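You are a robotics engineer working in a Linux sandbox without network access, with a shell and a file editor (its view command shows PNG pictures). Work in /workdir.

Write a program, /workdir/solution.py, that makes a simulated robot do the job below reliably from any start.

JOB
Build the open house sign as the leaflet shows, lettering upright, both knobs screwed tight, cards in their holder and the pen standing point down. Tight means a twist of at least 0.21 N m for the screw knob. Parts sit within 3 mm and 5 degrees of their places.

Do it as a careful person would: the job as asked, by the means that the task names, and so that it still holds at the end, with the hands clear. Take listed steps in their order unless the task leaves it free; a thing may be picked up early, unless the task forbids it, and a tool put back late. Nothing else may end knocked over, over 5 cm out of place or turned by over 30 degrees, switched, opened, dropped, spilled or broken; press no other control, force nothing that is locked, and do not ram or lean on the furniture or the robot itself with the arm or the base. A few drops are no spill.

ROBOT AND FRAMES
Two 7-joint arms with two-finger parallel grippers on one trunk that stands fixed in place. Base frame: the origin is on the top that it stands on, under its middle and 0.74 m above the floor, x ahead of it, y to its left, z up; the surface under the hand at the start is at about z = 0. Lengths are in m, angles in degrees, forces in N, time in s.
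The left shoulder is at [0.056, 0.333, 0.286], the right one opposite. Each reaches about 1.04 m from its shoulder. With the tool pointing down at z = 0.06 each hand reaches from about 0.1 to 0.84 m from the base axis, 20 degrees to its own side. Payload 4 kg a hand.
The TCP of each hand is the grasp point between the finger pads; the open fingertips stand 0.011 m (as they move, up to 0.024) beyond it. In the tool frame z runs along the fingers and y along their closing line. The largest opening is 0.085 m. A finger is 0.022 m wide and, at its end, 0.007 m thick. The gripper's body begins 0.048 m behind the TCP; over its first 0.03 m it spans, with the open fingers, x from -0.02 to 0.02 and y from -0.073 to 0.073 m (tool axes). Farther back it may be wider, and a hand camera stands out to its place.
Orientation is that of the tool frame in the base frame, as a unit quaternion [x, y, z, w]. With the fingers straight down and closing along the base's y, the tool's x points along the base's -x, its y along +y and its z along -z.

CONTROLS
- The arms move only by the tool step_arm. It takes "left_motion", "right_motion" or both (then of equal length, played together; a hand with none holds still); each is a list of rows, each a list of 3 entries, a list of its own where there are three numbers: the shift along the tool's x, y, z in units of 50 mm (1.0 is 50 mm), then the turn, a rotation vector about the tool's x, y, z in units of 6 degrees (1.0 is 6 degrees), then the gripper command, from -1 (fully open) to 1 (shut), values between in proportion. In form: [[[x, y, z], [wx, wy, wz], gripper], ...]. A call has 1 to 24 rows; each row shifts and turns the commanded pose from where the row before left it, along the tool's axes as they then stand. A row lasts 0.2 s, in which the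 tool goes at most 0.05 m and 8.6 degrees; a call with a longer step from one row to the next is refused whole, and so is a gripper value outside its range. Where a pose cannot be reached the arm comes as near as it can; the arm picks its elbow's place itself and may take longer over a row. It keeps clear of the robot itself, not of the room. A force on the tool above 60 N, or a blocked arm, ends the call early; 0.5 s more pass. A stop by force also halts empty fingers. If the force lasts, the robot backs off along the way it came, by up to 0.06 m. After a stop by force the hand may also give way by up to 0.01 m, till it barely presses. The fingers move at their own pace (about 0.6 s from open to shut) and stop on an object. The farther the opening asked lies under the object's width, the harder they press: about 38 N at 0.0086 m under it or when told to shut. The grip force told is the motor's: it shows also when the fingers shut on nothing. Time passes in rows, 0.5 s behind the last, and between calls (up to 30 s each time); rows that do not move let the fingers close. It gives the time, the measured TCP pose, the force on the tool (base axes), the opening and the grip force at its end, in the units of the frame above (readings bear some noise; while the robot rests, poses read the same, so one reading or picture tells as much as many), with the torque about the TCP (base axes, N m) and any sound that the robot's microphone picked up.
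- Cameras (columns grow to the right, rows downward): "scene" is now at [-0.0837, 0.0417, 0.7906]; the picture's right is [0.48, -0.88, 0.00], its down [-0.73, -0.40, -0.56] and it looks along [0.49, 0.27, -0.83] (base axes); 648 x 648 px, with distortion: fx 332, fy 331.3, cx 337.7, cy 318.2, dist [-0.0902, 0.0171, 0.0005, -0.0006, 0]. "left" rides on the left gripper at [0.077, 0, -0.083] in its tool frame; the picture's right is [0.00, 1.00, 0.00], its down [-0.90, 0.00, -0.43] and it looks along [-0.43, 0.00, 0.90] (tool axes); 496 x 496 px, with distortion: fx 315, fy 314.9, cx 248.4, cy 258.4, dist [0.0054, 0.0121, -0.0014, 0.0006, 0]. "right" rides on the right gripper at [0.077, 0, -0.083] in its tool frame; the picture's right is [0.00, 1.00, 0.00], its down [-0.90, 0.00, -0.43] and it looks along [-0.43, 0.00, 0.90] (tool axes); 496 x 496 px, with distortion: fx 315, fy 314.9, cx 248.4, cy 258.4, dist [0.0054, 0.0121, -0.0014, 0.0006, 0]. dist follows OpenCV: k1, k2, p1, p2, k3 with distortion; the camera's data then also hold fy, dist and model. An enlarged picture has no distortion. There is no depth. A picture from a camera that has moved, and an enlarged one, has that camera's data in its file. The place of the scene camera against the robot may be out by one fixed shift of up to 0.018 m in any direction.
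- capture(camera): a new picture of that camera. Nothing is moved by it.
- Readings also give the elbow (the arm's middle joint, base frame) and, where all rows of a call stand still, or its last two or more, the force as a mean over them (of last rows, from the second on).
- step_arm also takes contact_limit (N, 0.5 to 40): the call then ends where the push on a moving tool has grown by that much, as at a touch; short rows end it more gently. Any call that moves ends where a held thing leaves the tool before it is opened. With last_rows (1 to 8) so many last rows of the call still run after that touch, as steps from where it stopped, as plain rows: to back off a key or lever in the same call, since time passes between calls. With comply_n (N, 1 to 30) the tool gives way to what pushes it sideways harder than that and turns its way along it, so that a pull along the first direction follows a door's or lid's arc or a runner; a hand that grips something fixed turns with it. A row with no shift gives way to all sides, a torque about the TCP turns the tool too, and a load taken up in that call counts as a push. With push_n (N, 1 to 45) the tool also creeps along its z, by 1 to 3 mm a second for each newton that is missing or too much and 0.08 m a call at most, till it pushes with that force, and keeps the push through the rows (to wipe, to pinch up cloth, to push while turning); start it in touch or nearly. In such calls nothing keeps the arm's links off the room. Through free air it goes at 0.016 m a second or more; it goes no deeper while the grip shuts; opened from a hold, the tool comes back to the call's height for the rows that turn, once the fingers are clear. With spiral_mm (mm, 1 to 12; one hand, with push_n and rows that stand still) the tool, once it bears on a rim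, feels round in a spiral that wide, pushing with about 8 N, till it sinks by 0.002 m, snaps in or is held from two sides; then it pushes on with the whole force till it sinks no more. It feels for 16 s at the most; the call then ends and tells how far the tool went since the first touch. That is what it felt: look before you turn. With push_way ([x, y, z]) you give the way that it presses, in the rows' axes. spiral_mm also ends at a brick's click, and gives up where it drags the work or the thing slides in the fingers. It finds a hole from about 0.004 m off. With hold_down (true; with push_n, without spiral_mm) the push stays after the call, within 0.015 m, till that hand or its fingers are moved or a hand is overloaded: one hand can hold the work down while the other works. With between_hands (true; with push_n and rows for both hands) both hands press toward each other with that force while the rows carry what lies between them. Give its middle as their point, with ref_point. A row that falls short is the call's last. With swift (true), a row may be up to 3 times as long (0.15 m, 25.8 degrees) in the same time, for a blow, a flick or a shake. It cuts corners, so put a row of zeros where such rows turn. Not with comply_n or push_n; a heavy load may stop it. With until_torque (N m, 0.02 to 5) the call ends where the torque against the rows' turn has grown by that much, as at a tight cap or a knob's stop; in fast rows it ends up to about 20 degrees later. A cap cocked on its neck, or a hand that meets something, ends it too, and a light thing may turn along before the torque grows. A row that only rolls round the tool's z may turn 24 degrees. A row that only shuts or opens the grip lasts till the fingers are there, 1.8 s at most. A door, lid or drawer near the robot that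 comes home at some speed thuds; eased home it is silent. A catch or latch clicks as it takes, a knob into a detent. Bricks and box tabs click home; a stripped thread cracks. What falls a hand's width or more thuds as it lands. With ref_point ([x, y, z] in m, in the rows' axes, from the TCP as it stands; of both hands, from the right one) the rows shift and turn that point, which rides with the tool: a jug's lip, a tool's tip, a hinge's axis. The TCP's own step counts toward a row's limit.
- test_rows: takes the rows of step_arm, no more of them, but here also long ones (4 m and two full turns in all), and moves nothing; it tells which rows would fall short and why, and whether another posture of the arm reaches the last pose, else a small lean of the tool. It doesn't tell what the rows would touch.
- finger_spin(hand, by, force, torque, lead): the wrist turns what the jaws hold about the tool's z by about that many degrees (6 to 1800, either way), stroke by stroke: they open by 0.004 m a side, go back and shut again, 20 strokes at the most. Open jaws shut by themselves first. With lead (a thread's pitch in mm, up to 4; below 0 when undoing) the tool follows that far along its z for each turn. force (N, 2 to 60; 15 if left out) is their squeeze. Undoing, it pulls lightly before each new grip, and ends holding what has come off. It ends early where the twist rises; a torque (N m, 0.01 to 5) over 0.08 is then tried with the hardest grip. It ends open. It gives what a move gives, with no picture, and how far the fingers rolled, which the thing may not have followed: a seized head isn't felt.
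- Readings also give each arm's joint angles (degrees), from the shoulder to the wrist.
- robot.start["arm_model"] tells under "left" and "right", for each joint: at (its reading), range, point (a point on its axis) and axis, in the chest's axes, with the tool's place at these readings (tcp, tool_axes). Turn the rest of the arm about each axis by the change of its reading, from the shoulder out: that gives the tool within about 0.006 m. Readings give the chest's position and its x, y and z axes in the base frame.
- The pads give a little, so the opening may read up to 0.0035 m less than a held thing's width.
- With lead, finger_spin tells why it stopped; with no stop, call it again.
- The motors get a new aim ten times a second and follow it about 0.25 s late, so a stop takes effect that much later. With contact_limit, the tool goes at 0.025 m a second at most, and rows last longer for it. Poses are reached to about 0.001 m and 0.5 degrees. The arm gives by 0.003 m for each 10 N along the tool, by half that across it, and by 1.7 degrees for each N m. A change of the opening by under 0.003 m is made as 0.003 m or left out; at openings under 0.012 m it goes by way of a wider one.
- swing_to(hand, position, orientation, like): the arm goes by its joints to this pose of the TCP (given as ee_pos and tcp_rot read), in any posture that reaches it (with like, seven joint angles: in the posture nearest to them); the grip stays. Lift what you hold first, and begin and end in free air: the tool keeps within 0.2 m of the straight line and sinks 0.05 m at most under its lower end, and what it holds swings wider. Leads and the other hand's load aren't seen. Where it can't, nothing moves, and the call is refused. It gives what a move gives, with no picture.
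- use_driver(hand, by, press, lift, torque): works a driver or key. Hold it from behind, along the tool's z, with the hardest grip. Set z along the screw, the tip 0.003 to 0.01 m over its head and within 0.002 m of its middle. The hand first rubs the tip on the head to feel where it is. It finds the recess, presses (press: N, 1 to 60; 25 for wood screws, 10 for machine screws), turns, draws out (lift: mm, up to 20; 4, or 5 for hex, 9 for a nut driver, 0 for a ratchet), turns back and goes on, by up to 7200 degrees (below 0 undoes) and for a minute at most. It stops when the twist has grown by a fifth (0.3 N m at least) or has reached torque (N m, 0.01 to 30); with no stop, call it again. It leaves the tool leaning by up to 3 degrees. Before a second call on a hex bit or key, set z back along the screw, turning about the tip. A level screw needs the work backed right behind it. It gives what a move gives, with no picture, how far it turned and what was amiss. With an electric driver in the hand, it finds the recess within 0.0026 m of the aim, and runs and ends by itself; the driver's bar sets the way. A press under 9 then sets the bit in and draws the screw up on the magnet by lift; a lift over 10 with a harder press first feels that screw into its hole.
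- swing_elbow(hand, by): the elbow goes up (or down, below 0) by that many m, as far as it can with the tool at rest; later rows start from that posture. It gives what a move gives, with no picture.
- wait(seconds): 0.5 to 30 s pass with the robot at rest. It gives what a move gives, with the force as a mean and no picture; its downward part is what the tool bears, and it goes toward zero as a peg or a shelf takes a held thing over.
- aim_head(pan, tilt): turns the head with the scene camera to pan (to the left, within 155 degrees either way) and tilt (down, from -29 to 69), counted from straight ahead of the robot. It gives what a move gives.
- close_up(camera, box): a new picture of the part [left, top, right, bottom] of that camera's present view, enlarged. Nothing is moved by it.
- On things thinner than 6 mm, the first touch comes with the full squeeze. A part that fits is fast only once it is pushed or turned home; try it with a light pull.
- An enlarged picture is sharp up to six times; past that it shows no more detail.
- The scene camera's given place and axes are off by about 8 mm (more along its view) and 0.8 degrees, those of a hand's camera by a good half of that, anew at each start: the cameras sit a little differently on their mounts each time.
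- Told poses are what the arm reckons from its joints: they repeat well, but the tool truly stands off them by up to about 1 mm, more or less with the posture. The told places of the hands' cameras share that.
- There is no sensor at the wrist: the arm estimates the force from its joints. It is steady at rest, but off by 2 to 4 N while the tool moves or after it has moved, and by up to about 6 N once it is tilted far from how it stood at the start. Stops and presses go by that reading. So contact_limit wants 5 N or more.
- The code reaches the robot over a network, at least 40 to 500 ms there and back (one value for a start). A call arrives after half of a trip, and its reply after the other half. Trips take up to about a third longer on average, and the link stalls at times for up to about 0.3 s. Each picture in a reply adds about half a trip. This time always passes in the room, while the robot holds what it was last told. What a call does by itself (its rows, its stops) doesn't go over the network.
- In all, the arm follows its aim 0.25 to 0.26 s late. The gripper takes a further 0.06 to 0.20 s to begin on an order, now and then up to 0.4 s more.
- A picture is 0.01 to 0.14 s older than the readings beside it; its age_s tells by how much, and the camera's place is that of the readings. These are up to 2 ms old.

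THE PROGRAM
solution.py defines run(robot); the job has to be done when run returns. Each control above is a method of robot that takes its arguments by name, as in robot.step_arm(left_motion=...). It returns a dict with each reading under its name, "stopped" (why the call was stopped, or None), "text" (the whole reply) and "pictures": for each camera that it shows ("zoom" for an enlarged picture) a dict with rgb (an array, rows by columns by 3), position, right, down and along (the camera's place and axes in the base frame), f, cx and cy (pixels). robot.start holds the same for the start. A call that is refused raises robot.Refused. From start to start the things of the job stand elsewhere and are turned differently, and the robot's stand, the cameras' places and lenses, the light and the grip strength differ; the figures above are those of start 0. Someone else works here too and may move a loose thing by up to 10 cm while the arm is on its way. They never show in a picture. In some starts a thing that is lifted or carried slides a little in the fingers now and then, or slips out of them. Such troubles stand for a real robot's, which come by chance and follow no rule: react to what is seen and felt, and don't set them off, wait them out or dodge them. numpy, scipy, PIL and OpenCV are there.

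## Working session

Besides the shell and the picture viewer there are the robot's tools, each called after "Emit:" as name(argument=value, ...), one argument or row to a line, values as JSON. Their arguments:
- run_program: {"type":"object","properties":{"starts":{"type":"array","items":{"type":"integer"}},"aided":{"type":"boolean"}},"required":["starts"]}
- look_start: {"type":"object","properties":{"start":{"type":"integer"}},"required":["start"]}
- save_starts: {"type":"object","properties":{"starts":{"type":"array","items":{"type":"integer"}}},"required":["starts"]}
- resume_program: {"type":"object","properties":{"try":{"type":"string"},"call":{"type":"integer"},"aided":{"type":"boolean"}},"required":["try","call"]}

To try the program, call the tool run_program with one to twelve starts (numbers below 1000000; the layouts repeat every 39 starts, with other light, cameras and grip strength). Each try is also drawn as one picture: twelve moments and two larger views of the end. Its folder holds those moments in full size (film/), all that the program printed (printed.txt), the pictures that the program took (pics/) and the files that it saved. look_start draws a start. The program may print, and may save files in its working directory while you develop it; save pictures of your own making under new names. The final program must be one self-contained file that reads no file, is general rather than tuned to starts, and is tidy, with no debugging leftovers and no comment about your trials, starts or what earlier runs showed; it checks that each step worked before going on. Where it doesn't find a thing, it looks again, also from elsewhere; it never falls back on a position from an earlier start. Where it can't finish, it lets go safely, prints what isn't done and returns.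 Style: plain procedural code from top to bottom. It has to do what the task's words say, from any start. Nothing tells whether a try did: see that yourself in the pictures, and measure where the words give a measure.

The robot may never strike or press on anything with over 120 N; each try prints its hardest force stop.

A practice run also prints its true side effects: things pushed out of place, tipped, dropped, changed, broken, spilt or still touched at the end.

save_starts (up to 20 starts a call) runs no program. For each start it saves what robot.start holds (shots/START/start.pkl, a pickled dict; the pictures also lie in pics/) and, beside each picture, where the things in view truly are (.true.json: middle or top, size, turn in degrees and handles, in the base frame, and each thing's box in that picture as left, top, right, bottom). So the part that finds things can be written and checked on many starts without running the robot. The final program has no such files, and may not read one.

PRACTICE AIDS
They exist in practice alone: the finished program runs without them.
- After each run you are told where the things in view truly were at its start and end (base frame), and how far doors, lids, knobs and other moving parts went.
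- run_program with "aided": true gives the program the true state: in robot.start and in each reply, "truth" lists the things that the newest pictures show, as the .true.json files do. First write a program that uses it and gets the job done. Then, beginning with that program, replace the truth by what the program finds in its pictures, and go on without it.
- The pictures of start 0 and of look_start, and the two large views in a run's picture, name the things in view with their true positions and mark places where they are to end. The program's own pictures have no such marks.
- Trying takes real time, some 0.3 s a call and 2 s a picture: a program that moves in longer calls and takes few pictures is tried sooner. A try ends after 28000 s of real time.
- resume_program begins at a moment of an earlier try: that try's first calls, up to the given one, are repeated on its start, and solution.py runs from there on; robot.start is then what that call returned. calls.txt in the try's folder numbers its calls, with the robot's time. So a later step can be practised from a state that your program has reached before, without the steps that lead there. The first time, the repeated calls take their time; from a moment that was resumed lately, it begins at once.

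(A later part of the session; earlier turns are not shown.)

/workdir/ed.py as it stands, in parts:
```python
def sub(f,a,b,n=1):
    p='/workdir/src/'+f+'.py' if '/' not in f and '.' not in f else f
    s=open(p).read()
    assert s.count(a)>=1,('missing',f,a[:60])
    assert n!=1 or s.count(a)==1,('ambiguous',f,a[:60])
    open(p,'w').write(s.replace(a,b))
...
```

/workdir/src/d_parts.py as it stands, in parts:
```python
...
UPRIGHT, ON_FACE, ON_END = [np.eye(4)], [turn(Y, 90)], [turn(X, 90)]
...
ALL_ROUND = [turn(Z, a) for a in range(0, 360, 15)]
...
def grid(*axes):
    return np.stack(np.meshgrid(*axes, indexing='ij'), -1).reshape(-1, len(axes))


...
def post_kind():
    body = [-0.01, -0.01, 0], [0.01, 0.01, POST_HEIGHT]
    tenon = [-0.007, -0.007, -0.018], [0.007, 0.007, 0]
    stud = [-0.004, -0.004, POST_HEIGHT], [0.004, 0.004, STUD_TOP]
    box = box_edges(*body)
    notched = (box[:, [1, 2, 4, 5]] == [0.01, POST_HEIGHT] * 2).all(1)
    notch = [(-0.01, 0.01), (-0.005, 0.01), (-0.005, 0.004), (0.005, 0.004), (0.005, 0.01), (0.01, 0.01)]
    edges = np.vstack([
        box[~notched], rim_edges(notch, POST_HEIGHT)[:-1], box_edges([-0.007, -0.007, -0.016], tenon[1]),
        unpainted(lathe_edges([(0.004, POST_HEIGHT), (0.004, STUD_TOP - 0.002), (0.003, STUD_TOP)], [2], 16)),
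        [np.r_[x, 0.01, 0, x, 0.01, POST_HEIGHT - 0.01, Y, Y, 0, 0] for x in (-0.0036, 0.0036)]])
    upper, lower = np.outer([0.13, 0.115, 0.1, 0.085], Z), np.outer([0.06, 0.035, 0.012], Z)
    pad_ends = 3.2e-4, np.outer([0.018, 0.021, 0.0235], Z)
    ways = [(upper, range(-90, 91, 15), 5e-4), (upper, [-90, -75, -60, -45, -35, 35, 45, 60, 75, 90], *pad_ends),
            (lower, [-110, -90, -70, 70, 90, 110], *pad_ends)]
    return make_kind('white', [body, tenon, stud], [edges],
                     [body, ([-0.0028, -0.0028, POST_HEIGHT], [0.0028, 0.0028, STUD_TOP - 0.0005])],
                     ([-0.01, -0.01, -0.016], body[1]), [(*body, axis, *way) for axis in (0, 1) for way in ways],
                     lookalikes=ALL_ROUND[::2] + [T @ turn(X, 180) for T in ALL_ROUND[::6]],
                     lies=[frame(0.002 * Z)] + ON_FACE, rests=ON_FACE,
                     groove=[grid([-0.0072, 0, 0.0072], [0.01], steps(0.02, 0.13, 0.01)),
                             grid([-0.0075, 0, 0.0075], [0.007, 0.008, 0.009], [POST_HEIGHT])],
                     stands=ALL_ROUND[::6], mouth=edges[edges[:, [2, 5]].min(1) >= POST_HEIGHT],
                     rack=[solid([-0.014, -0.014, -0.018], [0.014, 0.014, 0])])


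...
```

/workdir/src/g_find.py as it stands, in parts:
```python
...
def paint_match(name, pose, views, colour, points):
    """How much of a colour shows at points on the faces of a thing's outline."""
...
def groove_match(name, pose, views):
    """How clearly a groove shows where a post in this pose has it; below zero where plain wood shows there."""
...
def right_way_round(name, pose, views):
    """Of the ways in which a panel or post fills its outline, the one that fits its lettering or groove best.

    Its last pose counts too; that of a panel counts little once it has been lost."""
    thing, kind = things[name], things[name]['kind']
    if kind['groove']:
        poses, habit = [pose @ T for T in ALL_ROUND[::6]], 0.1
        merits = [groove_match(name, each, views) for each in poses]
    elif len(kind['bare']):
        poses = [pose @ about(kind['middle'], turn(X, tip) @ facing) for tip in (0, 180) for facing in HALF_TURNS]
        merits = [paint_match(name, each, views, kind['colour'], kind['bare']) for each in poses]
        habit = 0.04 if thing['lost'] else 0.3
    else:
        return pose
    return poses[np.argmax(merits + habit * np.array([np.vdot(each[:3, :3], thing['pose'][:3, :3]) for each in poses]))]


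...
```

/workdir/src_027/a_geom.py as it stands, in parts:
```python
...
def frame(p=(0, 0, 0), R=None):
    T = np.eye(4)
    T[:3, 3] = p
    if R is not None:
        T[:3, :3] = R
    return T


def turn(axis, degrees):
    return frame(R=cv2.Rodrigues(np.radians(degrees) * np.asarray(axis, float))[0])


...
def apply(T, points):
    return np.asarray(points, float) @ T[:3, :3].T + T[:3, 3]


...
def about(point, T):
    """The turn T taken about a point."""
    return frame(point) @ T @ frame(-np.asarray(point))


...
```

```bash
cd /workdir && sed -n 1,330p src/i_job.py
```

```text
# ---------------------------------------------------------------- looking closely

LOOSE = ('first knob', 'second knob', 'holder', 'cards')


def camera_over(spot, height, yaw):
    """The tool's pose with the camera looking straight down at a spot."""
    return frame([*spot[:2], height]) @ turn(Z, yaw) @ DOWN @ turn(Z, 90) @ inv(MOUNT)


def view_of(target, distance, yaw, slant=0):
    """An easy, clear pose of the tool from which the camera looks at a point, turned and slanted about as asked."""
    options = grid(steps(-180, 165, 15), steps(-40, 40, 10))
    overhead = camera_over(target + 0.12 * distance * X, target[2] + distance, 0)
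    tools = np.array([about(target, turn(Z, a) @ turn(Y, b)) @ overhead for a, b in options])
    costs = strain(tools) + (wrap(options[:, 0] - yaw) / 30) ** 2 + ((options[:, 1] - slant) / 15) ** 2
    costs += 20 * hidden(target + 0.015 * Z, (tools @ MOUNT)[:, :3, 3], obstacles())
    costs[clearance(tools, carried_balls(), obstacles()) < 0.025] = np.inf
    if costs.min() == np.inf:
        raise Trouble('there is no place to look from')
    return tools[np.argmin(costs)]


def look_from(tool, points=None):
    travel(tool)
    settle()
    return look('left', points)


def look_around(round_number):
    """Pictures of the whole work area in front of the left arm; each round from other places."""
    turn_by, radius = [(0, 0.36), (20, 0.3), (-20, 0.42)][round_number % 3]
    views = []
    for bearing, yaw in ((-50, 90), (3, 180), (50, -90)):
        spot = SHOULDER + apply(turn(Z, bearing + turn_by), (radius + 0.04 * (bearing != 3)) * X)
        views.append(look_from(camera_over(spot, 0.55, yaw + turn_by)))
    return views


def calibrate_hand_camera():
    """Finds the mat, the base and the camera's true place on the hand. Gives the pictures of the whole work area."""
    for round_number in range(3):
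        lenses['left'] = dict(error=np.eye(4), doubt=0.005, tint=None)
        things['mat']['pose'] = things['base']['pose'] = None
        views = look_around(round_number)
        if not spot('mat', views, SHOULDER + 0.3 * X, 0.3):
            continue
        lenses['left']['tint'] = mat_tint(views)
        by_tint = [dict(view, image=view['tint'][..., :2].copy(), faint=0.1) for view in views]
        calibrate('left', by_tint, ['mat'], 0.007, 0.03, 0.007)
        if (spot('base', views, things['mat']['pose'][:3, 3], 0.35)
                and calibrate('left', views, ['mat', 'base'], 0.003, 0.005, 0.003) > 0.6):
            return views
    raise Trouble('the mat and the base were not found')


def calibrate_head_camera():
    """Finds the head camera's true place from the mat and the base, with the arm out of its way.

    Gives its picture of the whole work area, and closer ones of the mat's thirds."""
    thirds = [apply(things['mat']['pose'], grid([-0.14, 0.14], [y - 0.12, y + 0.12], [0, 0.1])) for y in (-0.24, 0, 0.24)]
    for bearing in (90, 70, 50):
        lenses['scene'] = dict(error=np.eye(4), doubt=0.015, tint=None)
        travel(camera_over(SHOULDER + apply(turn(Z, bearing), 0.42 * X), 0.55, bearing - 140))
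        settle()
        views = [look('scene', body_points('mat'), 0.12)] + [look('scene', points, 0.03) for points in thirds]
        lenses['scene']['tint'] = mat_tint(views[:1])
        if calibrate_from_afar(views[2]) and calibrate('scene', views, ['mat', 'base'], 0.015, 0.008, 0) > 0.5:
            lenses['scene']['doubt'] = 0.002
            return views
    raise Trouble('the head camera does not show the base')


def survey():
    """Finds the mat, the base, the cameras' true places, the parts and whatever else stands about."""
    far = calibrate_hand_camera()
    whole, *thirds = calibrate_head_camera()
    for name in list(things)[2:]:
        spot(name, far + [whole], things['mat']['pose'][:3, 3], 0.5)
        note_rack(name)
    near = [look_from(view_of(things['base']['pose'][:3, 3], 0.25, yaw, slant), body_points('base'))
            for yaw, slant in ((-90, -10), (180, -30), (90, 0))]
    calibrate('left', near + far, ['base'], 0.006, 0.016, 0.003)
    either_way = lookalikes(things['base']['kind'], things['base']['pose'])
    things['base']['pose'] = best_fit('base', either_way, near, [0.003, 0.003, 0, 0, 0, 1], 0.004)['pose']
    for sigma, reach in ((0.005, 0.008), (0.002, 0.004)):
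        calibrate('left', near + far, ['base'], sigma, reach, 0.003)
    calibrate('left', near + far, ['mat', 'base'], 0.002, 0.001, 0.002)
    lenses['left']['doubt'] = 0.0015
    standing = ['base'] + [name for name in things if things[name]['rack']]
    for sigma, reach in ((0.008, 0.006), (0.004, 0.002)):
        calibrate('scene', near + far + thirds, standing, sigma, reach, 0.003)
    for name in list(things)[:1:-1]:
        if things[name]['pose'] is None or name in LOOSE:
            locate(name)
    clutter[:] = find_clutter(far)


def note_rack(name):
    """A part that stands upright and was never moved stands in its rack, if its kind has one."""
    thing = things[name]
    if thing['kind']['rack'] and not thing['moved'] and thing['pose'] is not None and thing['pose'][2, 2] > 0.9999:
        if len(thing['kind']['bare']) and thing['pose'][:3, 0] @ things['base']['pose'][:3, 0] < 0:
            thing['pose'] = thing['pose'] @ turn(Z, 180)
        thing['rack'] = placed(thing['pose'], thing['kind']['rack'])
        sunk = max(S[2, 3] + half[2] for S, half in thing['rack']) - body_points(name)[:, 2].min()
        thing['homes'] = [make_place(thing['pose'] @ stand, sunk, give=3) for stand in thing['kind']['stands']]


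def look_at(name, distance, aside):
    """Goes to where the camera has a good view of a thing, as far as its place is known."""
    at = apply(things[name]['pose'], things[name]['kind']['middle'])
    travel(view_of(at, distance + norm(things[name]['kind']['outline'][1]), heading(at - SHOULDER) + 180 + aside, -25))


def measure(name):
    """Measures a thing from two sides; once more if it lies well off where the camera was aimed. Tells if it was seen."""
    thing = things[name]
    for _ in range(2):
        aimed, thing['sure'] = apply(thing['pose'], thing['kind']['middle']), False
        side = 40 * np.sign(wrap(heading(hand['aim'][:3, 0]) - heading(aimed - SHOULDER)))
        look_at(name, 0.22, side)
        settle()
        first = look('left', body_points(name), 0.04)
        look_at(name, 0.22, -side)
        if not inspect(name, [first]) or norm(apply(thing['pose'], thing['kind']['middle']) - aimed) < 0.03:
            break
    return thing['sure']


def locate(name):
    """Measures a thing. If it is not where it was thought to be, looks round there, then everywhere."""
    thing, shunned = things[name], []
    move([raised(hand['aim'], 0.1)], pace=0.03)
    for attempt in range(6):
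        if thing['pose'] is not None:
            if measure(name):
                return
            at = apply(thing['pose'], thing['kind']['middle'])
            shunned = [solid(at - 0.03, at + 0.03)] * (attempt in (2, 4))
        if attempt == 0 and thing['pose'] is not None:
            look_at(name, 0.4, 0)
            spot(name, both_views(at[None], 0.25), at, 0.2)
        elif attempt < 5:
            views = look_around(attempt) + [look('scene', body_points('mat'), 0.12)]
            spot(name, views, things['mat']['pose'][:3, 3], 0.55, shunned)
    raise NotFound('the %s was not found' % name)


def both_views(points, margin):
    settle()
    return [look(camera, points, margin) for camera in ('left', 'scene')]


def convincing(found):
    return found['share'] > 0.5 and found['share'] + found['paint'] > 0.85


def inspect(name, earlier=()):
    """Measures a thing with both cameras from where the hand is now. Tells whether it was seen."""
    thing = things[name]
    views = [*earlier, *both_views(body_points(name), 0.012 if thing['sure'] else 0.04)]
    loose = thing['moved'] or not thing['rack'] or thing['pose'][2, 2] < 0.9999
    found = judge(name, [thing['pose']], views, loose)
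    if not thing['sure'] or found['share'] < 0.7 or not convincing(found):
        loose = loose or not convincing(found)
        other = judge(name, candidates(name, views, loose), views, loose)
        found = other if other['score'] > found['score'] + 0.06 * thing['sure'] else found
    thing['sure'] = convincing(found)
    if thing['sure']:
        thing['pose'] = found['pose']
        note_rack(name)
    return thing['sure']


def confirm(name):
    """Checks with the hand's camera that a thing is still where it was measured, and trims that place."""
    thing = things[name]
    settle()
    found = fit_thing(name, thing['pose'], [look('left', body_points(name))], [0.001, 0.001, 0, 0, 0, 1], 0.003)
    thing['sure'] = convincing(found)
    if thing['sure']:
        thing['pose'] = found['pose']
    return thing['sure']


def measure_load(hosts=()):
    """Measures how the part sits in the fingers. Gives the shift and turn by which its hosts look to be off."""
    name, within = hand['load']
    thing = things[name]
    thing['pose'] = hand['aim'] @ within
    views = both_views(np.vstack([body_points(name), body_points(name) - 0.03 * Z * bool(hosts)]), 0.015)
    check_load()
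    tool, sigma = views[0]['told'] @ inv(MOUNT), [0.002, 0.0004, 0.002, 0.4, 2, 0.4]
    thing['pose'] = tool @ within
    found = fit_thing(name, thing['pose'], views, sigma, 0.003, tool, hosts)
    if found['share'] < 0.7:
        pads, pitch = tool @ frame(0.012 * Z), min(np.degrees(0.004 / thing['kind']['outline'][1].max()), 10)
        thing['pose'] = tool @ thing['gripped']
        for slips in (grid([-0.006, 0, 0.006], [0], [0, 0.006, 0.012], [0], [-20, -10, 0, 10, 20], [0]),
                      grid([-0.003, 0, 0.003], [0], [-0.003, 0, 0.003], [0], [-pitch, 0, pitch], [0])):
            guesses = [pads @ nudge(slip) @ inv(pads) @ thing['pose'] for slip in slips]
            thing['pose'] = best_fit(name, guesses, views, sigma, 0.004, tool)['pose']
        other = fit_thing(name, thing['pose'], views, sigma, 0.002, tool, hosts)
        found = other if other['score'] > found['score'] + 0.08 else found
    if hosts:
        slides = [found['pose'] @ frame(slide) for slide in thing['kind']['slides'] if 0 < norm(slide) < 0.013]
        other = fit_thing(name, best_fit(name, slides, views, sigma, 0.002, tool)['pose'], views, sigma, 0.002, tool, hosts)
        found = other if other['score'] > found['score'] + 0.04 and other['found'] > found['found'] else found
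    if found['share'] > 0.4:
        hand['load'] = name, inv(tool) @ found['pose']
    thing['pose'] = tool @ hand['load'][1]
    if found['amiss'] > 0.7:
        raise Trouble('the %s is not where it was' % ' or the '.join(hosts))
    if not hosts:
        return np.eye(4)
    spots = np.array([things[host]['pose'][:3, 3] for host in hosts])
    lines = [each[-1] - each[0] for each in (spots, spots + found['shifts'])]
    return shifted(about(spots.mean(0), turn(Z, heading(lines[1]) - heading(lines[0]))), found['shifts'].mean(0))


# ---------------------------------------------------------------- taking and placing

TWIST, PITCH = 0.29, 1.25  # N m, mm
KNOB_GRIP = 0.033
WIDTH_DOUBT = 0.0035
FEELS = 0.0012 * np.array([0 * X, 0 * X, X, -X, Y, -Y, X + Y, -X - Y, X - Y, Y - X, 2 * X, -2 * X])


def still_held():
    return grip_width() > 0.4 * things[hand['load'][0]]['width']


def check_load():
    if not still_held():
        raise Trouble('the %s has slipped out of the fingers' % hand['load'][0])


def hover_over(name, tool, width):
    """The tool's pose raised until the fingers are well above a part."""
    lowest = apply(tool, balls_at(width)[:, :3])[:, 2].min()
    return shifted(tool, Z * (body_points(name)[:, 2].max() + 0.028 - lowest))


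def approach(name, goals):
    """Goes over a part and measures it from there. Gives the plan for gripping it."""
    onward, seen = goal_costs(name, goals), False
    for _ in range(6):
        plan = plan_move(name, goals, onward)
        clear = backed_off(plan['tool'], plan['start']['way'][-1])
        hover = backed_off(clear, max(hover_over(name, clear, plan['width'])[2, 3] - clear[2, 3], 0) * Z)
        off = offset(inv(hand['aim']) @ hover)
        hand['opening'] = plan['opening']
        if seen and norm(off[:3]) < 0.025 and norm(off[3:]) < 16:
            move([hover])
            return plan
        travel(hover)
        seen = confirm(name) or inspect(name)
        if not seen:
            locate(name)
    raise Trouble('the %s could not be measured' % name)


def take(name, goals):
    """Grips a part and lifts it. Gives the place where it is to go."""
    thing, plan = things[name], approach(name, goals)
    way = [backed_off(plan['tool'], shift) for shift in plan['start']['way']]
    hand['way out'] = way[1:]
    move(way[:0:-1])
    follow(way[:1], contact_limit=10)
    if norm(hand['aim'][:3, 3] - plan['tool'][:3, 3]) > 0.002:
        raise Trouble('the fingers met something on the way to the ' + name)
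    thing.update(width=plan['width'], moved=True, gripped=inv(plan['tool']) @ plan['start']['pose'])
    if not -WIDTH_DOUBT < set_opening(0) - plan['width'] < WIDTH_DOUBT + 0.008 * plan['askew']:
        set_opening(plan['opening'])
        raise Trouble('the %s is not rightly between the fingers' % name)
    hand['load'] = name, thing['gripped']
    move(way[1:], pace=0.015)
    hand['way out'] = []
    return plan['place']


def push_clear(name, goals):
    """Pushes a part that the fingers cannot get round to where it has more room."""
    thing, (first, last, after) = things[name], plan_push(name, goals)
    hand['opening'] = 0
    travel(hover_over(name, first, 0))
    thing.update(moved=True, sure=False, pushes=thing['pushes'] + 1)
    hand['way out'] = [hand['aim']]
    move([first], contact_limit=8)
    hand['way out'] = []
    if not follow([last], contact_limit=12):
        thing['pose'] = after
    back = shifted(hand['aim'], 0.004 * unit((first - last)[:3, 3]))
    move([back, shifted(back, 0.06 * Z)], pace=0.02)


def holding_at(pose):
    return pose @ inv(hand['load'][1])


def lower_into(place, seat, feel):
    """Lines the part up just over its seat, aside by feel (in the tool's axes), and lowers it.

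    Gives how far short of the seat it stopped; the whole entry if one of its ends was held back."""
    entry, seat = place['entry'], shifted(seat, hand['aim'][:3, :3] @ feel * [1, 1, 0])
    above = holding_at(shifted(seat, (entry + 0.004) * Z))
    height = max(hand['aim'][2, 3], above[2, 3] + 0.002)
    move([raised(hand['aim'], height), raised(above, height), above], pace=0.01)
    settle()
    seat = shifted(seat, np.clip(above[:3, 3] - tool_pose()[:3, 3], -0.002, 0.002) * [1, 1, 0])
    before = hand['load'][1]
    for left in [entry - 0.036, -0.003] if entry > 0.04 else [-0.003]:
        stopped = follow([shifted(seat, left * Z) @ inv(before)], contact_limit=7)
        check_load()
        if len(place['hosts']) > 1 or place['hosts'] and norm((seat - holding_at(seat))[:2, 3]) > 0.025:
            measure_load()
            if norm(offset(inv(before) @ hand['load'][1])[3:]) > 2.5:
                return entry
        if stopped:
            break
    return (tool_pose() @ before)[2, 3] - seat[2, 3]


def start_on_thread(name, place, seat):
    """Feels the top of the stud, seeks the spot where the knob sinks below that, and gives it a first twist."""
    top = lower_into(place, seat, 0.0045 * Y)
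    if abs(top - place['entry']) > 0.004 or not any(lower_into(place, seat, feel) < top - 0.0011 for feel in FEELS):
        raise Trouble('the %s does not catch its stud' % name)
```

```bash
cd /workdir && sed -n 331,600p src/i_job.py; cat ev.py
```

```text
    follow([about(apply(hand['aim'], hand['load'][1][:3, 3]), turn(Z, -20)) @ hand['aim']], push_n=5)
    hand['aim'] = tool_pose()


def lower_by_touch():
    lowest = apply(hand['aim'], balls_at(grip_width())[:, :3])[:, 2].min()
    follow([shifted(hand['aim'], -lowest * Z)], contact_limit=6)


def put(name, place):
    """Carries the part to a place, lines it up and lowers it until it is seated, or has started on its thread."""
    way, entry = place['way'], place['entry']
    travel(holding_at(shifted(place['pose'], way[-1] + 0.015 * Z * (not entry))))
    hand['way out'] = [holding_at(shifted(place['pose'], shift)) for shift in way[1:]]
    if len(way) > 2:
        move(hand['way out'][:1], pace=0.015)
    for feel, share in zip(FEELS, steps(0.3, 0.6, 0.06)):
        correction, seat = measure_load(place['hosts']), leaning_place(place)
        if seat is None:
            if entry:
                raise Trouble('the %s has slid too far in the fingers' % name)
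            return lower_by_touch()
        if place['axial']:
            return start_on_thread(name, place, correction @ seat)
        if lower_into(place, correction @ seat, feel) < np.clip(share * entry, 0.0022, 0.006) or not entry:
            return
        move([raised(hand['aim'], holding_at(shifted(seat, way[1]))[2, 3])], pace=0.015)
    raise Trouble('the %s does not go in' % name)


def release():
    name, within = hand['load']
    things[name].update(pose=tool_pose() @ within, sure=True)
    set_opening(max(things[name]['width'], grip_width()) + RELEASE_PLAY)
    hand['load'] = None


def withdraw(name, way=(0 * Z,)):
    """Takes the open fingers off a part, along a place's way."""
    path = [shifted(hand['aim'], shift) for shift in way]
    top = hover_over(name, path[-1], things[name]['width'])[2, 3]
    hand['way out'] = path + [raised(path[-1], top)]
    move(hand['way out'], pace=0.02)
    hand['way out'] = []


def set_down(name):
    """Puts the held part back in its rack, or on a free spot."""
    thing = things[name]
    place = place_for_load(thing['homes']) or place_for_load(resting_places(name, thing['kind']['rests']))
    if place is None:
        raise Trouble('the %s cannot be put down as it is held' % name)
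    put(name, place)
    release()
    withdraw(name, place['way'])
    inspect(name)


def on_stud(name, goals):
    pose = things[name]['pose']
    offs = [pose[:3, 3] - goal['pose'][:3, 3] for goal in goals if goal['axial']]
    return pose[2, 2] > 0.98 and any(norm(off[:2]) < 0.004 and -0.003 < off[2] < 0.0115 for off in offs)


def screw_tight(name):
    """Grips a knob that stands on its stud from straight above, and turns it until it holds the twist twice running."""
    thing = things[name]
    tools = frame(thing['pose'][:3, 3] + KNOB_GRIP * Z) @ turn(Z, heading(hand['aim'][:3, 0])) @ np.array(ALL_ROUND) @ DOWN
    tool = tools[np.argmin(strain(tools) + norm(tools[:, :3, 0] - hand['aim'][:3, 0]))]
    hand['opening'] = thing['width'] + PICK_PLAY
    if norm(tool[:3, 3] - hand['aim'][:3, 3]) > 0.02:
        travel(hover_over(name, tool, thing['width']))
    hand['way out'] = [hover_over(name, tool, thing['width'])]
    if follow([tool], contact_limit=10):
        raise Trouble('the fingers met something on the way to the ' + name)
    reached = False
    for _ in range(8):
        spun = hand['robot'].finger_spin(hand='left', by=90 if reached else 1800, force=15, torque=TWIST, lead=PITCH)
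        hand['readings'] = spun
        sunk, hand['aim'] = hand['aim'][2, 3] - tool_pose()[2, 3], tool_pose()
        thing['pose'][2, 3] = hand['aim'][2, 3] - KNOB_GRIP
        before, reached = reached, 'torque asked' in (spun['stopped'] or '')
        if before and reached:
            thing['tight'] = True
            return
        if spun['fingers rolled'] > 600 and sunk < 0.0008:
            break
    raise Trouble('the %s does not get tight' % name)


def in_place(name, goals):
    """Whether a part sits at one of the goals, and is tight if it is screwed on."""
    thing, kind, pose = things[name], things[name]['kind'], things[name]['pose']
    for goal in (goal for goal in goals if not goal['cost']):
        for twin in kind['twins']:
            there = goal['pose'] @ twin
            turned = angle(pose[:3, 2], there[:3, 2]) if kind['twins'] is ALL_ROUND else norm(offset(inv(there) @ pose)[3:])
            if norm(apply(pose, kind['middle']) - apply(there, kind['middle'])) < 0.0028 and turned < 4.5:
                return thing['tight'] or not goal['axial']
    return False


def recover(name):
    """After a trouble: notes a part that is lost or a grasp that failed, and gets the hand back out into free air."""
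    settle()
    hand['aim'] = tool_pose()
    thing, grasps = things[name], things[name]['kind']['grasps']
    if hand['load'] and not still_held():
        thing['pose'] = hand['aim'] @ hand['load'][1]
        thing['pose'][2, 3] -= body_points(name)[:, 2].min() - MAT_TOP
        hand['load'], thing['lost'] = None, True
    elif thing['grasp']:
        thing['doubts'] += 3.0 * (norm((grasps - grasps[thing['grasp']]).reshape(-1, 16)) < 0.3)
    thing.update(sure=False, grasp=[])
    ahead = [pose for pose in hand['way out'] if pose[2, 3] > hand['aim'][2, 3]]
    hand['way out'] = []
    if ahead:
        follow([raised(hand['aim'], ahead[0][2, 3])] + ahead[1:], pace=0.015, contact_limit=15)


def find_sign_again():
    """Looks whether the base is still where it was; if not, finds it anew, with all that is built on it."""
    before = things['base']['pose']
    look_at('base', 0.26, 0)
    views = both_views(body_points('base'), 0.06)
    if fit_thing('base', before, views, [0.0005, 0.0005, 0, 0, 0, 0.2], 0.001)['share'] > 0.55:
        return
    if not spot('base', views, before[:3, 3], 0.12) or calibrate('left', views[:1], ['base'], 0, 0.003, 0.003) < 0.55:
        things['base']['pose'] = before
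    for thing in things.values():
        if thing['done']:
            thing['pose'] = things['base']['pose'] @ inv(before) @ thing['pose']


def check_placed(name):
    """Looks at a part that has just been put down; at a standing post from the side where its groove should be."""
    pose = things[name]['pose']
    if things[name]['kind']['groove'] and pose[2, 2] > 0.9:
        travel(view_of(apply(pose, 0.11 * Z), 0.22, heading(pose[:3, 1]) + 180, -30))
    inspect(name)


def advance(name, goals):
    """Takes a part one step toward its goals: out of a corner, to a rest, to a goal, or down its stud."""
    if not on_stud(name, goals):
        try:
            place = take(name, goals)
        except NoGrip:
            if things[name]['pushes'] == 4:
                raise
            return push_clear(name, goals)
        put(name, place_for_load([place]) or place)
        release()
        if not place['axial']:
            withdraw(name, place['way'])
            return check_placed(name)
    screw_tight(name)
    withdraw(name)
    check_placed(name)


def bring(name, goals_of, done):
    """Brings a part to one of its goals, by way of rests if need be, until it is seen to be done."""
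    last_trouble = None
    for _ in range(12):
        try:
            if hand['load']:
                set_down(name)
                find_sign_again()
            if not things[name]['sure']:
                locate(name)
            goals = things[name]['goals'] = goals_of(name)
            if done(name, goals):
                return
            advance(name, goals)
        except Trouble as trouble:
            recover(name)
            if type(trouble) is type(last_trouble) is not Trouble:
                raise
            print('%s; trying again' % trouble)
            last_trouble = trouble
    raise Trouble('the %s is not in its place' % name)


def give_up():
    """Puts down whatever the hand still holds: properly if it can, else straight down until it touches."""
    name = hand['load'][0]
    try:
        set_down(name)
    except Trouble:
        recover(name)
    if hand['load']:
        lower_by_touch()
        release()


# ---------------------------------------------------------------- the job

ORDER = ['first post', 'second post', 'green strip', 'red panel', 'blue strip', 'rail',
         'first knob', 'second knob', 'holder', 'cards', 'pen']


def goals_for(name):
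    """Where a part belongs, going by the parts that are already in the sign."""
    base = things['base']['pose']
    posts = ('first post', 'second post')
    if name in posts:
        seats = [base @ frame([POST_X, -POST_Y, 0]), base @ frame([POST_X, POST_Y, 0]) @ turn(Z, 180)]
        other = things[posts[name == posts[0]]]['pose']
        return [make_place(seat, 0.018, ['base'], give=2) for seat in seats if norm(seat[:3, 3] - other[:3, 3]) > 0.02]
    tops = [apply(things[post]['pose'], POST_HEIGHT * Z) for post in posts]
    if name.endswith('knob'):
        other = things['second knob' if name == 'first knob' else 'first knob']['pose']
        return [make_place(frame([*top[:2], base[2, 3] + POST_HEIGHT + 0.01]), 0.009, [post], give=2, axial=True)
                for post, top in zip(posts, tops) if norm(top - other[:3, 3]) > 0.03]
    if name == 'pen':
        return [make_place(base @ frame(PEN_HOLE), 0.018, ['base'], give=2)]
    if name in ('holder', 'cards'):
        seat, aside = base @ frame(RECESS), -0.02 * base[:3, 0]
        if name == 'holder':
            leaning = seat @ frame([0.0005, 0, 0.0018]) @ turn(Y, -8)
            return [make_place(pose, 0.007, ['base'], aside, cost, 3) for pose, cost in ((seat, 0), (leaning, 0.5))]
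        seat = frame([*apply(things['holder']['pose'], 0.028 * Z)[:2], seat[2, 3] + 0.004], base[:3, :3])
        return [make_place(seat @ turn(Y, -lean), 0.024, ['holder'], aside, 0.2 * lean ** 2, 3) for lean in (0, 2.5, 5)]
    height = {'green strip': 0, 'red panel': 0.03, 'blue strip': 0.116, 'rail': POST_HEIGHT}[name]
    line = (tops[1] - tops[0]) * np.sign((tops[1] - tops[0]) @ base[:3, 1])
    seat = frame([*np.mean(tops, 0)[:2], base[2, 3] + height]) @ turn(Z, heading(line) - 90)
    return [make_place(seat, STUD_TOP - height, posts, give=1.2 if name == 'red panel' else 2.5)]


def stand_knobs_up():
    """Stands the knobs on their feet while there is still room to get at them from the side."""
    for name in ('first knob', 'second knob'):
        try:
            bring(name, lambda knob: resting_places(knob, UPRIGHT), lambda knob, _: things[knob]['pose'][2, 2] > 0.98)
        except NoGrip:
            print('The %s is left lying until there is more room.' % name)


def build():
    for name in ORDER:
        if not things[name]['done']:
            bring(name, goals_for, in_place)
            things[name]['done'] = True


def run(robot):
    hand.update(robot=robot, readings=robot.start, opening=WIDEST, load=None)
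    hand['aim'], hand['way out'] = tool_pose(), []
    for name, kind in make_kit().items():
        things[name] = dict(kind=kind, pose=None, rack=[], homes=[], goals=[], grasp=[], doubts=0.0, pushes=0,
                            sure=False, moved=False, lost=False, tight=False, done=False)
    try:
        park_right_arm()
        move([raised(hand['aim'], 0.42)])
        survey()
        stand_knobs_up()
        build()
    except Trouble as trouble:
        print('Stopped: %s. Not in place: %s.' % (trouble, ', '.join(name for name in ORDER if not things[name]['done'])))
    if hand['load']:
        give_up()
    follow([lifted(hand['aim'], 0.38)], contact_limit=20)
# replay of recorded vision events: python ev.py RUN [name filter] [first id]
__name__='x'; exec(open('/workdir/bs.py').read())
openrun(sys.argv[1]); old=int(RUN.split('/')[-1][:3])<24
FILT=sys.argv[2] if len(sys.argv)>2 else ''
groups={}
for r in REC:
    if r['what']=='fit' and r['views'][0]>sorted(VIEWS)[7 if old else 9] and len(r['views'])<4: groups.setdefault(tuple(r['views']),[]).append(r)
LENS={}
if old:
    fn='/tmp/lens_%s.pkl'%RUN.split('/')[-1]
    if not glob.glob(fn):
        argv=sys.argv; sys.argv=argv[:2]; src=open('bs2.py').read(); exec(src[:src.index('for n in LOOSE')].split('\n',1)[1]); sys.argv=argv
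        pickle.dump({k:dict(v,doubt=0.002) for k,v in lenses.items()},open(fn,'wb'))
    LENS=pickle.load(open(fn,'rb'))
settle=lambda:None; check_load=lambda:None
_fit=fit_thing; LAST=[]
def fit_thing(*a,**k): r=_fit(*a,**k); LAST.append(r); return r
for ids,rs in groups.items():
    r=rs[0]; name=r['name']
    if FILT not in name or (len(sys.argv)>3 and ids[0]!=int(sys.argv[3])): continue
    restore(r); lenses.update(LENS); views=[view_at(i) for i in ids]
    for t in things.values(): t.setdefault('goals',[]); t.setdefault('done',False)
    thing=things[name]; truth=r['truth']
    for k in range(REC.index(r) if 0 else 0): pass
    if thing['pose'] is None: continue
    if old:
        for n,t in things.items():   # true places for the others
            if t['pose'] is not None and 'post' in n and n!=name and t['moved'] and over('base',t['pose'][None,:2,3])[0]>0:
                s=np.sign((t['pose'][:3,3]-things['base']['pose'][:3,3])@things['base']['pose'][:3,1])
                t['pose']=things['base']['pose']@frame([POST_X,s*POST_Y,0])@turn(Z,90+90*s)
    if name in ORDER and thing['moved'] and not thing['goals'] and (things['rail']['moved'] or 'knob' not in name): thing['goals']=goals_for(name)
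    both_views=lambda *a:views[-2:]; look=lambda *a:views[0]
    e0=err(name,thing['pose'],truth); LAST.clear(); t0=time.process_time(); extra=''
    if r['axes'] is not None:
        what='load'; hosts=[h for h in r['hosts'] if h!='rail']
        try: c=measure_load(hosts); extra='corr %s amiss %.2f'%((offset(inv(thing['pose'])@c@thing['pose'])*[1e3,1e3,1e3,1,1,1]).round(1)[[0,1,2,5]],LAST[0]['amiss']) if hosts else ''
        except Trouble as e: extra='TROUBLE %s %.2f'%(e,LAST[0]['amiss'])
        ok=True
    elif len(ids)==1: what='conf'; ok=confirm(name)
    else: what='insp' if thing['sure'] else 'INSP'; ok=inspect(name,views[:-2])
    f=[x for x in LAST if np.allclose(x['pose'],thing['pose'])]; f=f[-1] if f else max(LAST,key=lambda x:x['score'])
    if ok: f=dict(f,pose=thing['pose'])
    e=err(name,f['pose'],truth)
    if e is None: continue
    dy=wrap(heading(f['pose'][:3,1] if abs(f['pose'][2,2])>.8 else f['pose'][:3,2])-e[2]['yaw'])
    dy=0 if name in('pen',) or 'knob' in name and f['pose'][2,2]>.8 else wrap(dy-90*('knob' in name)) if 'knob' in name or 'post' in name else wrap(2*dy)/2
    bad=norm(e[0])>2.2 or (abs(e[1])>3.5 and 'knob' not in name) or abs(e[1])>10
    print('%s %s %3d %-11s %s sh %.2f p %.2f n%4d e0 %5.1f err %s tilt %5.1f yaw %6.1f %s %s %.1fs'%(RUN.split('/')[-1][:3]+'_'+RUN.split('start')[-1],what,ids[0],name,'ok ' if ok else 'NO ',f['share'],f['paint'],f['points'],norm(e0[0]),e[0].round(1),e[1],dy,extra,'BAD' if bad else '',time.process_time()-t0),flush=True)
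    if len(sys.argv)>3:
        thing['pose']=f['pose']; names=[name]+[h for h in r['hosts']]
        tile([overlay(v,[(things[n]['kind'],into_camera(v)@things[n]['pose'],screens(v,n)) for n in names],1,5) for v in views],len(views),'a.png',640); print(e[2])
        for x in sorted(LAST,key=lambda x:-x["score"])[:5]: print('   ',brief(name,x['pose']),'sh %.2f p %.2f sc %.2f'%(x['share'],x['paint'],x['score']))
        break
```

```bash
cd /workdir && cat ed.py && cat > e2.py <<'EOF'
from ed import *
sub('d_parts',"""                     lies=[frame(0.002 * Z)] + ON_FACE, rests=ON_FACE,
""","""                     lies=[frame(0.002 * Z)] + ON_FACE, rests=ON_FACE,
                     marks=[('white', np.vstack([apply(T, on_tenon) for T in ALL_ROUND[::6]]))],
""")
sub('d_parts',"""    pad_ends = 3.2e-4,""","""    on_tenon = grid([0.01], [-0.003, 0.003], [-0.013, -0.009, -0.005])
    pad_ends = 3.2e-4,""")
sub('g_find',"""        poses, habit = [pose @ T for T in ALL_ROUND[::6]], 0.1
        merits = [groove_match(name, each, views) for each in poses]
""","""        tips, habit = (0, 180) if pose[2, 2] < 0.7 else (0,), 0.1
        poses = [pose @ about(kind['middle'], turn(X, tip) @ T) for tip in tips for T in ALL_ROUND[::6]]
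        merits = [groove_match(name, each, views) + 2 * paint_match(name, each, views, *kind['marks'][0])
                  for each in poses]
""")
EOF
python e2.py && for r in 120 90; do python ev.py 027_start$r post & done; wait
```

```text
def sub(f,a,b,n=1):
    p='/workdir/src/'+f+'.py' if '/' not in f and '.' not in f else f
    s=open(p).read()
    assert s.count(a)>=1,('missing',f,a[:60])
    assert n!=1 or s.count(a)==1,('ambiguous',f,a[:60])
    open(p,'w').write(s.replace(a,b))
def fn(f,name,new):
    import re
    p='/workdir/src/'+f+'.py'; s=open(p).read()
    m=re.search(r'^def '+name+r'\(.*?(?=^\S|\Z)',s[s.index('def '+name+'('):],re.S|re.M) 
    i=s.index('\ndef '+name+'(')+1
    m=re.search(r'\n\n\n(?=\S)|\n\Z',s[i:])
    open(p,'w').write(s[:i]+new.strip('\n')+s[i+m.start():])
027_90 INSP  69 first post  ok  sh 0.80 p 0.97 n 581 e0   0.7 err [-0.2 -0.2 -0. ] tilt   0.0 yaw    0.1   3.1s
027_90 conf  77 first post  ok  sh 0.87 p 0.95 n 432 e0   0.3 err [ 0.1  0.2 -0. ] tilt   0.0 yaw    0.2   0.0s
027_120 INSP  70 first post  ok  sh 0.73 p 0.63 n 669 e0   0.9 err [ 0.2 -0.4 -0. ] tilt   0.0 yaw    0.6   3.4s
027_120 conf  78 first post  ok  sh 0.81 p 0.54 n 443 e0   0.4 err [ 0.5 -0.7 -0. ] tilt   0.0 yaw    0.3   0.0s
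027_90 INSP  90 first post  NO  sh 0.47 p 0.51 n 293 e0  65.7 err [-31.6 -72.   -1. ] tilt  -0.6 yaw  -42.9  BAD 13.3s
027_120 INSP  91 first post  ok  sh 0.51 p 0.63 n 426 e0  89.3 err [  1.1 -18.7   3. ] tilt  -4.0 yaw   -0.8  BAD 19.2s
027_120 conf 100 first post  NO  sh 0.30 p 0.58 n 405 e0   2.7 err [-1.9 -0.3  1.7] tilt   4.4 yaw -176.6  BAD 0.0s
027_120 INSP 102 first post  ok  sh 0.53 p 0.88 n 185 e0   2.7 err [ 11.6  25.3 -12.2] tilt  -1.4 yaw -178.2  BAD 9.9s
027_90 INSP 101 first post  ok  sh 0.82 p 0.71 n 710 e0   2.4 err [-0.6 -0.5  0.6] tilt   0.1 yaw  -42.7   21.9s
027_90 conf 109 first post  ok  sh 0.73 p 0.68 n 481 e0   2.5 err [-1.3 -2.3  0. ] tilt   0.0 yaw  137.4  BAD 0.0s
027_90 INSP 116 first post  NO  sh 0.28 p 0.26 n 360 e0 159.0 err [ -3.4 122.3  -8. ] tilt   0.0 yaw  -44.2  BAD 5.6s
027_120 INSP 109 first post  ok  sh 0.54 p 0.73 n 510 e0  18.5 err [  0.9 -18.5   1. ] tilt  -8.1 yaw    0.9  BAD 20.0s
027_120 conf 118 first post  ok  sh 0.51 p 0.48 n 318 e0   2.2 err [ 1.5 -2.1  0.1] tilt  -8.1 yaw    0.7  BAD 0.0s
027_90 INSP 121 first post  NO  sh 0.31 p 0.47 n 409 e0 159.0 err [ -2.9  81.3 105.2] tilt -83.5 yaw  -59.5  BAD 12.9s
027_120 INSP 124 first post  ok  sh 0.63 p 0.93 n 214 e0  11.0 err [ 8.2 -4.1 -8.7] tilt   1.8 yaw  177.5  BAD 13.0s
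027_90 INSP 135 first post  ok  sh 0.73 p 0.63 n 770 e0   5.8 err [-0.1  0.4  0. ] tilt   0.0 yaw  -43.2   21.7s
027_90 conf 144 first post  ok  sh 0.76 p 0.76 n 481 e0   1.3 err [-0.3 -1.2  0. ] tilt  -0.0 yaw  136.9   0.0s
027_90 INSP 151 first post  NO  sh 0.41 p 0.52 n  77 e0 159.0 err [ 31.9 108.4  81.8] tilt -63.8 yaw  -92.4  BAD 5.7s
027_120 INSP 129 first post  ok  sh 0.51 p 0.91 n 501 e0  11.0 err [-2.6 -0.3  0.1] tilt  -1.3 yaw  178.3  BAD 19.6s
027_120 conf 138 first post  NO  sh 0.43 p 0.66 n 346 e0   2.6 err [-1.7 -0.1  2. ] tilt  -0.5 yaw  179.1  BAD 0.0s
027_120 INSP 140 first post  ok  sh 0.88 p 0.83 n 222 e0   2.6 err [ 1.  -0.4 -0.4] tilt  -0.2 yaw  178.6   8.0s
027_90 INSP 156 first post  NO  sh 0.17 p 0.20 n 355 e0 159.0 err [-11.2 112.2  45.1] tilt  84.9 yaw  -23.0  BAD 15.4s
027_120 INSP 148 first post  NO  sh 0.12 p 0.00 n 465 e0 126.8 err [127.3  -8.8  -3.8] tilt  -3.1 yaw  177.4  BAD 7.6s
027_120 INSP 153 first post  NO  sh 0.37 p 0.78 n 304 e0 126.8 err [59.5 30.9 98.3] tilt -78.8 yaw   -9.0  BAD 16.4s
027_90 INSP 170 first post  ok  sh 0.82 p 0.68 n 697 e0   1.1 err [-0.8  0.5  0.6] tilt  -0.1 yaw  -44.3   18.5s
027_90 conf 178 first post  ok  sh 0.78 p 0.47 n 474 e0   1.1 err [-0.6  0.5  0.6] tilt  -0.1 yaw  -44.3   0.0s
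027_90 INSP 184 first post  ok  sh 0.81 p 0.40 n 447 e0  21.6 err [-0.5  0.1  0. ] tilt   0.0 yaw  -47.9   11.1s
027_120 INSP 165 first post  ok  sh 0.86 p 0.89 n 646 e0   4.9 err [ 0.2 -0.3  1. ] tilt   0.1 yaw  143.4   18.1s
027_120 conf 173 first post  ok  sh 0.76 p 0.69 n 433 e0   1.2 err [ 0.4 -0.8  1.1] tilt   0.0 yaw  143.2   0.0s
027_120 INSP 180 first post  NO  sh 0.17 p 0.33 n 405 e0  74.7 err [-76.3 -32.3  -9.8] tilt   6.6 yaw   72.2  BAD 7.4s
027_90 INSP 191 first post  ok  sh 0.74 p 0.60 n 701 e0   0.5 err [-0.2  0.1  0. ] tilt  -0.0 yaw  -48.0   14.6s
027_120 INSP 185 first post  ok  sh 0.71 p 0.76 n 589 e0  74.7 err [0.6 0.3 0. ] tilt   0.0 yaw    3.3   12.1s
027_120 INSP 196 first post  ok  sh 0.81 p 0.83 n 597 e0   0.7 err [0.7 0.2 0. ] tilt   0.0 yaw    3.2   11.0s
```

```bash
cd /workdir && python ev.py 027_start120 post 91; cp a.png a1.png; python ev.py 027_start120 post 129; cp a.png a2.png; python -c "
from PIL import Image
a=[Image.open(f'a{i}.png') for i in (1,2)]
W=max(x.width for x in a); H=sum(x.height for x in a)
o=Image.new('RGB',(W,H)); y=0
for x in a: o.paste(x,(0,y)); y+=x.height
o.save('a.png')"
```

```text
027_120 INSP  91 first post  ok  sh 0.51 p 0.63 n 426 e0  89.3 err [  1.1 -18.7   3. ] tilt  -4.0 yaw   -0.8  BAD 18.7s
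{'name': 'grooved post', 'centre': [0.42, 0.74, 0.015], 'size': [0.02, 0.02, 0.184], 'yaw': -90.0, 'tilt': 94, 'foot_top_z': [-0.001, 0.032]}
    (0.4211 0.7223 0.0180 yaw -0.8 tilt 90.0) sh 0.51 p 0.63 sc 0.68
    (0.4211 0.7257 0.0180 yaw -0.7 tilt 90.0) sh 0.48 p 0.63 sc 0.65
    (0.4212 0.7299 0.0180 yaw -0.7 tilt 90.0) sh 0.48 p 0.63 sc 0.65
    (0.4202 0.7264 0.0158 yaw 0.4 tilt 86.6) sh 0.46 p 0.63 sc 0.63
    (0.4203 0.7303 0.0157 yaw 0.4 tilt 86.7) sh 0.46 p 0.64 sc 0.63
027_120 INSP 129 first post  ok  sh 0.51 p 0.91 n 501 e0  11.0 err [-2.6 -0.3  0.1] tilt  -1.3 yaw  178.3  BAD 19.4s
{'name': 'grooved post', 'centre': [0.43, 0.75, 0.015], 'size': [0.02, 0.02, 0.184], 'yaw': -90.0, 'tilt': 94, 'foot_top_z': [-0.001, 0.031]}
    (0.4274 0.7487 0.0151 yaw 176.9 tilt 92.7) sh 0.51 p 0.91 sc 1.02
    (0.4273 0.7488 0.0149 yaw 177.2 tilt 91.6) sh 0.49 p 0.89 sc 1.00
    (0.4271 0.7463 0.0148 yaw 176.8 tilt 92.8) sh 0.48 p 0.91 sc 0.99
    (0.4276 0.7572 0.0151 yaw 177.0 tilt 92.9) sh 0.46 p 0.88 sc 0.97
    (0.4269 0.7487 0.0150 yaw -178.5 tilt 91.6) sh 0.45 p 0.90 sc 0.96
```

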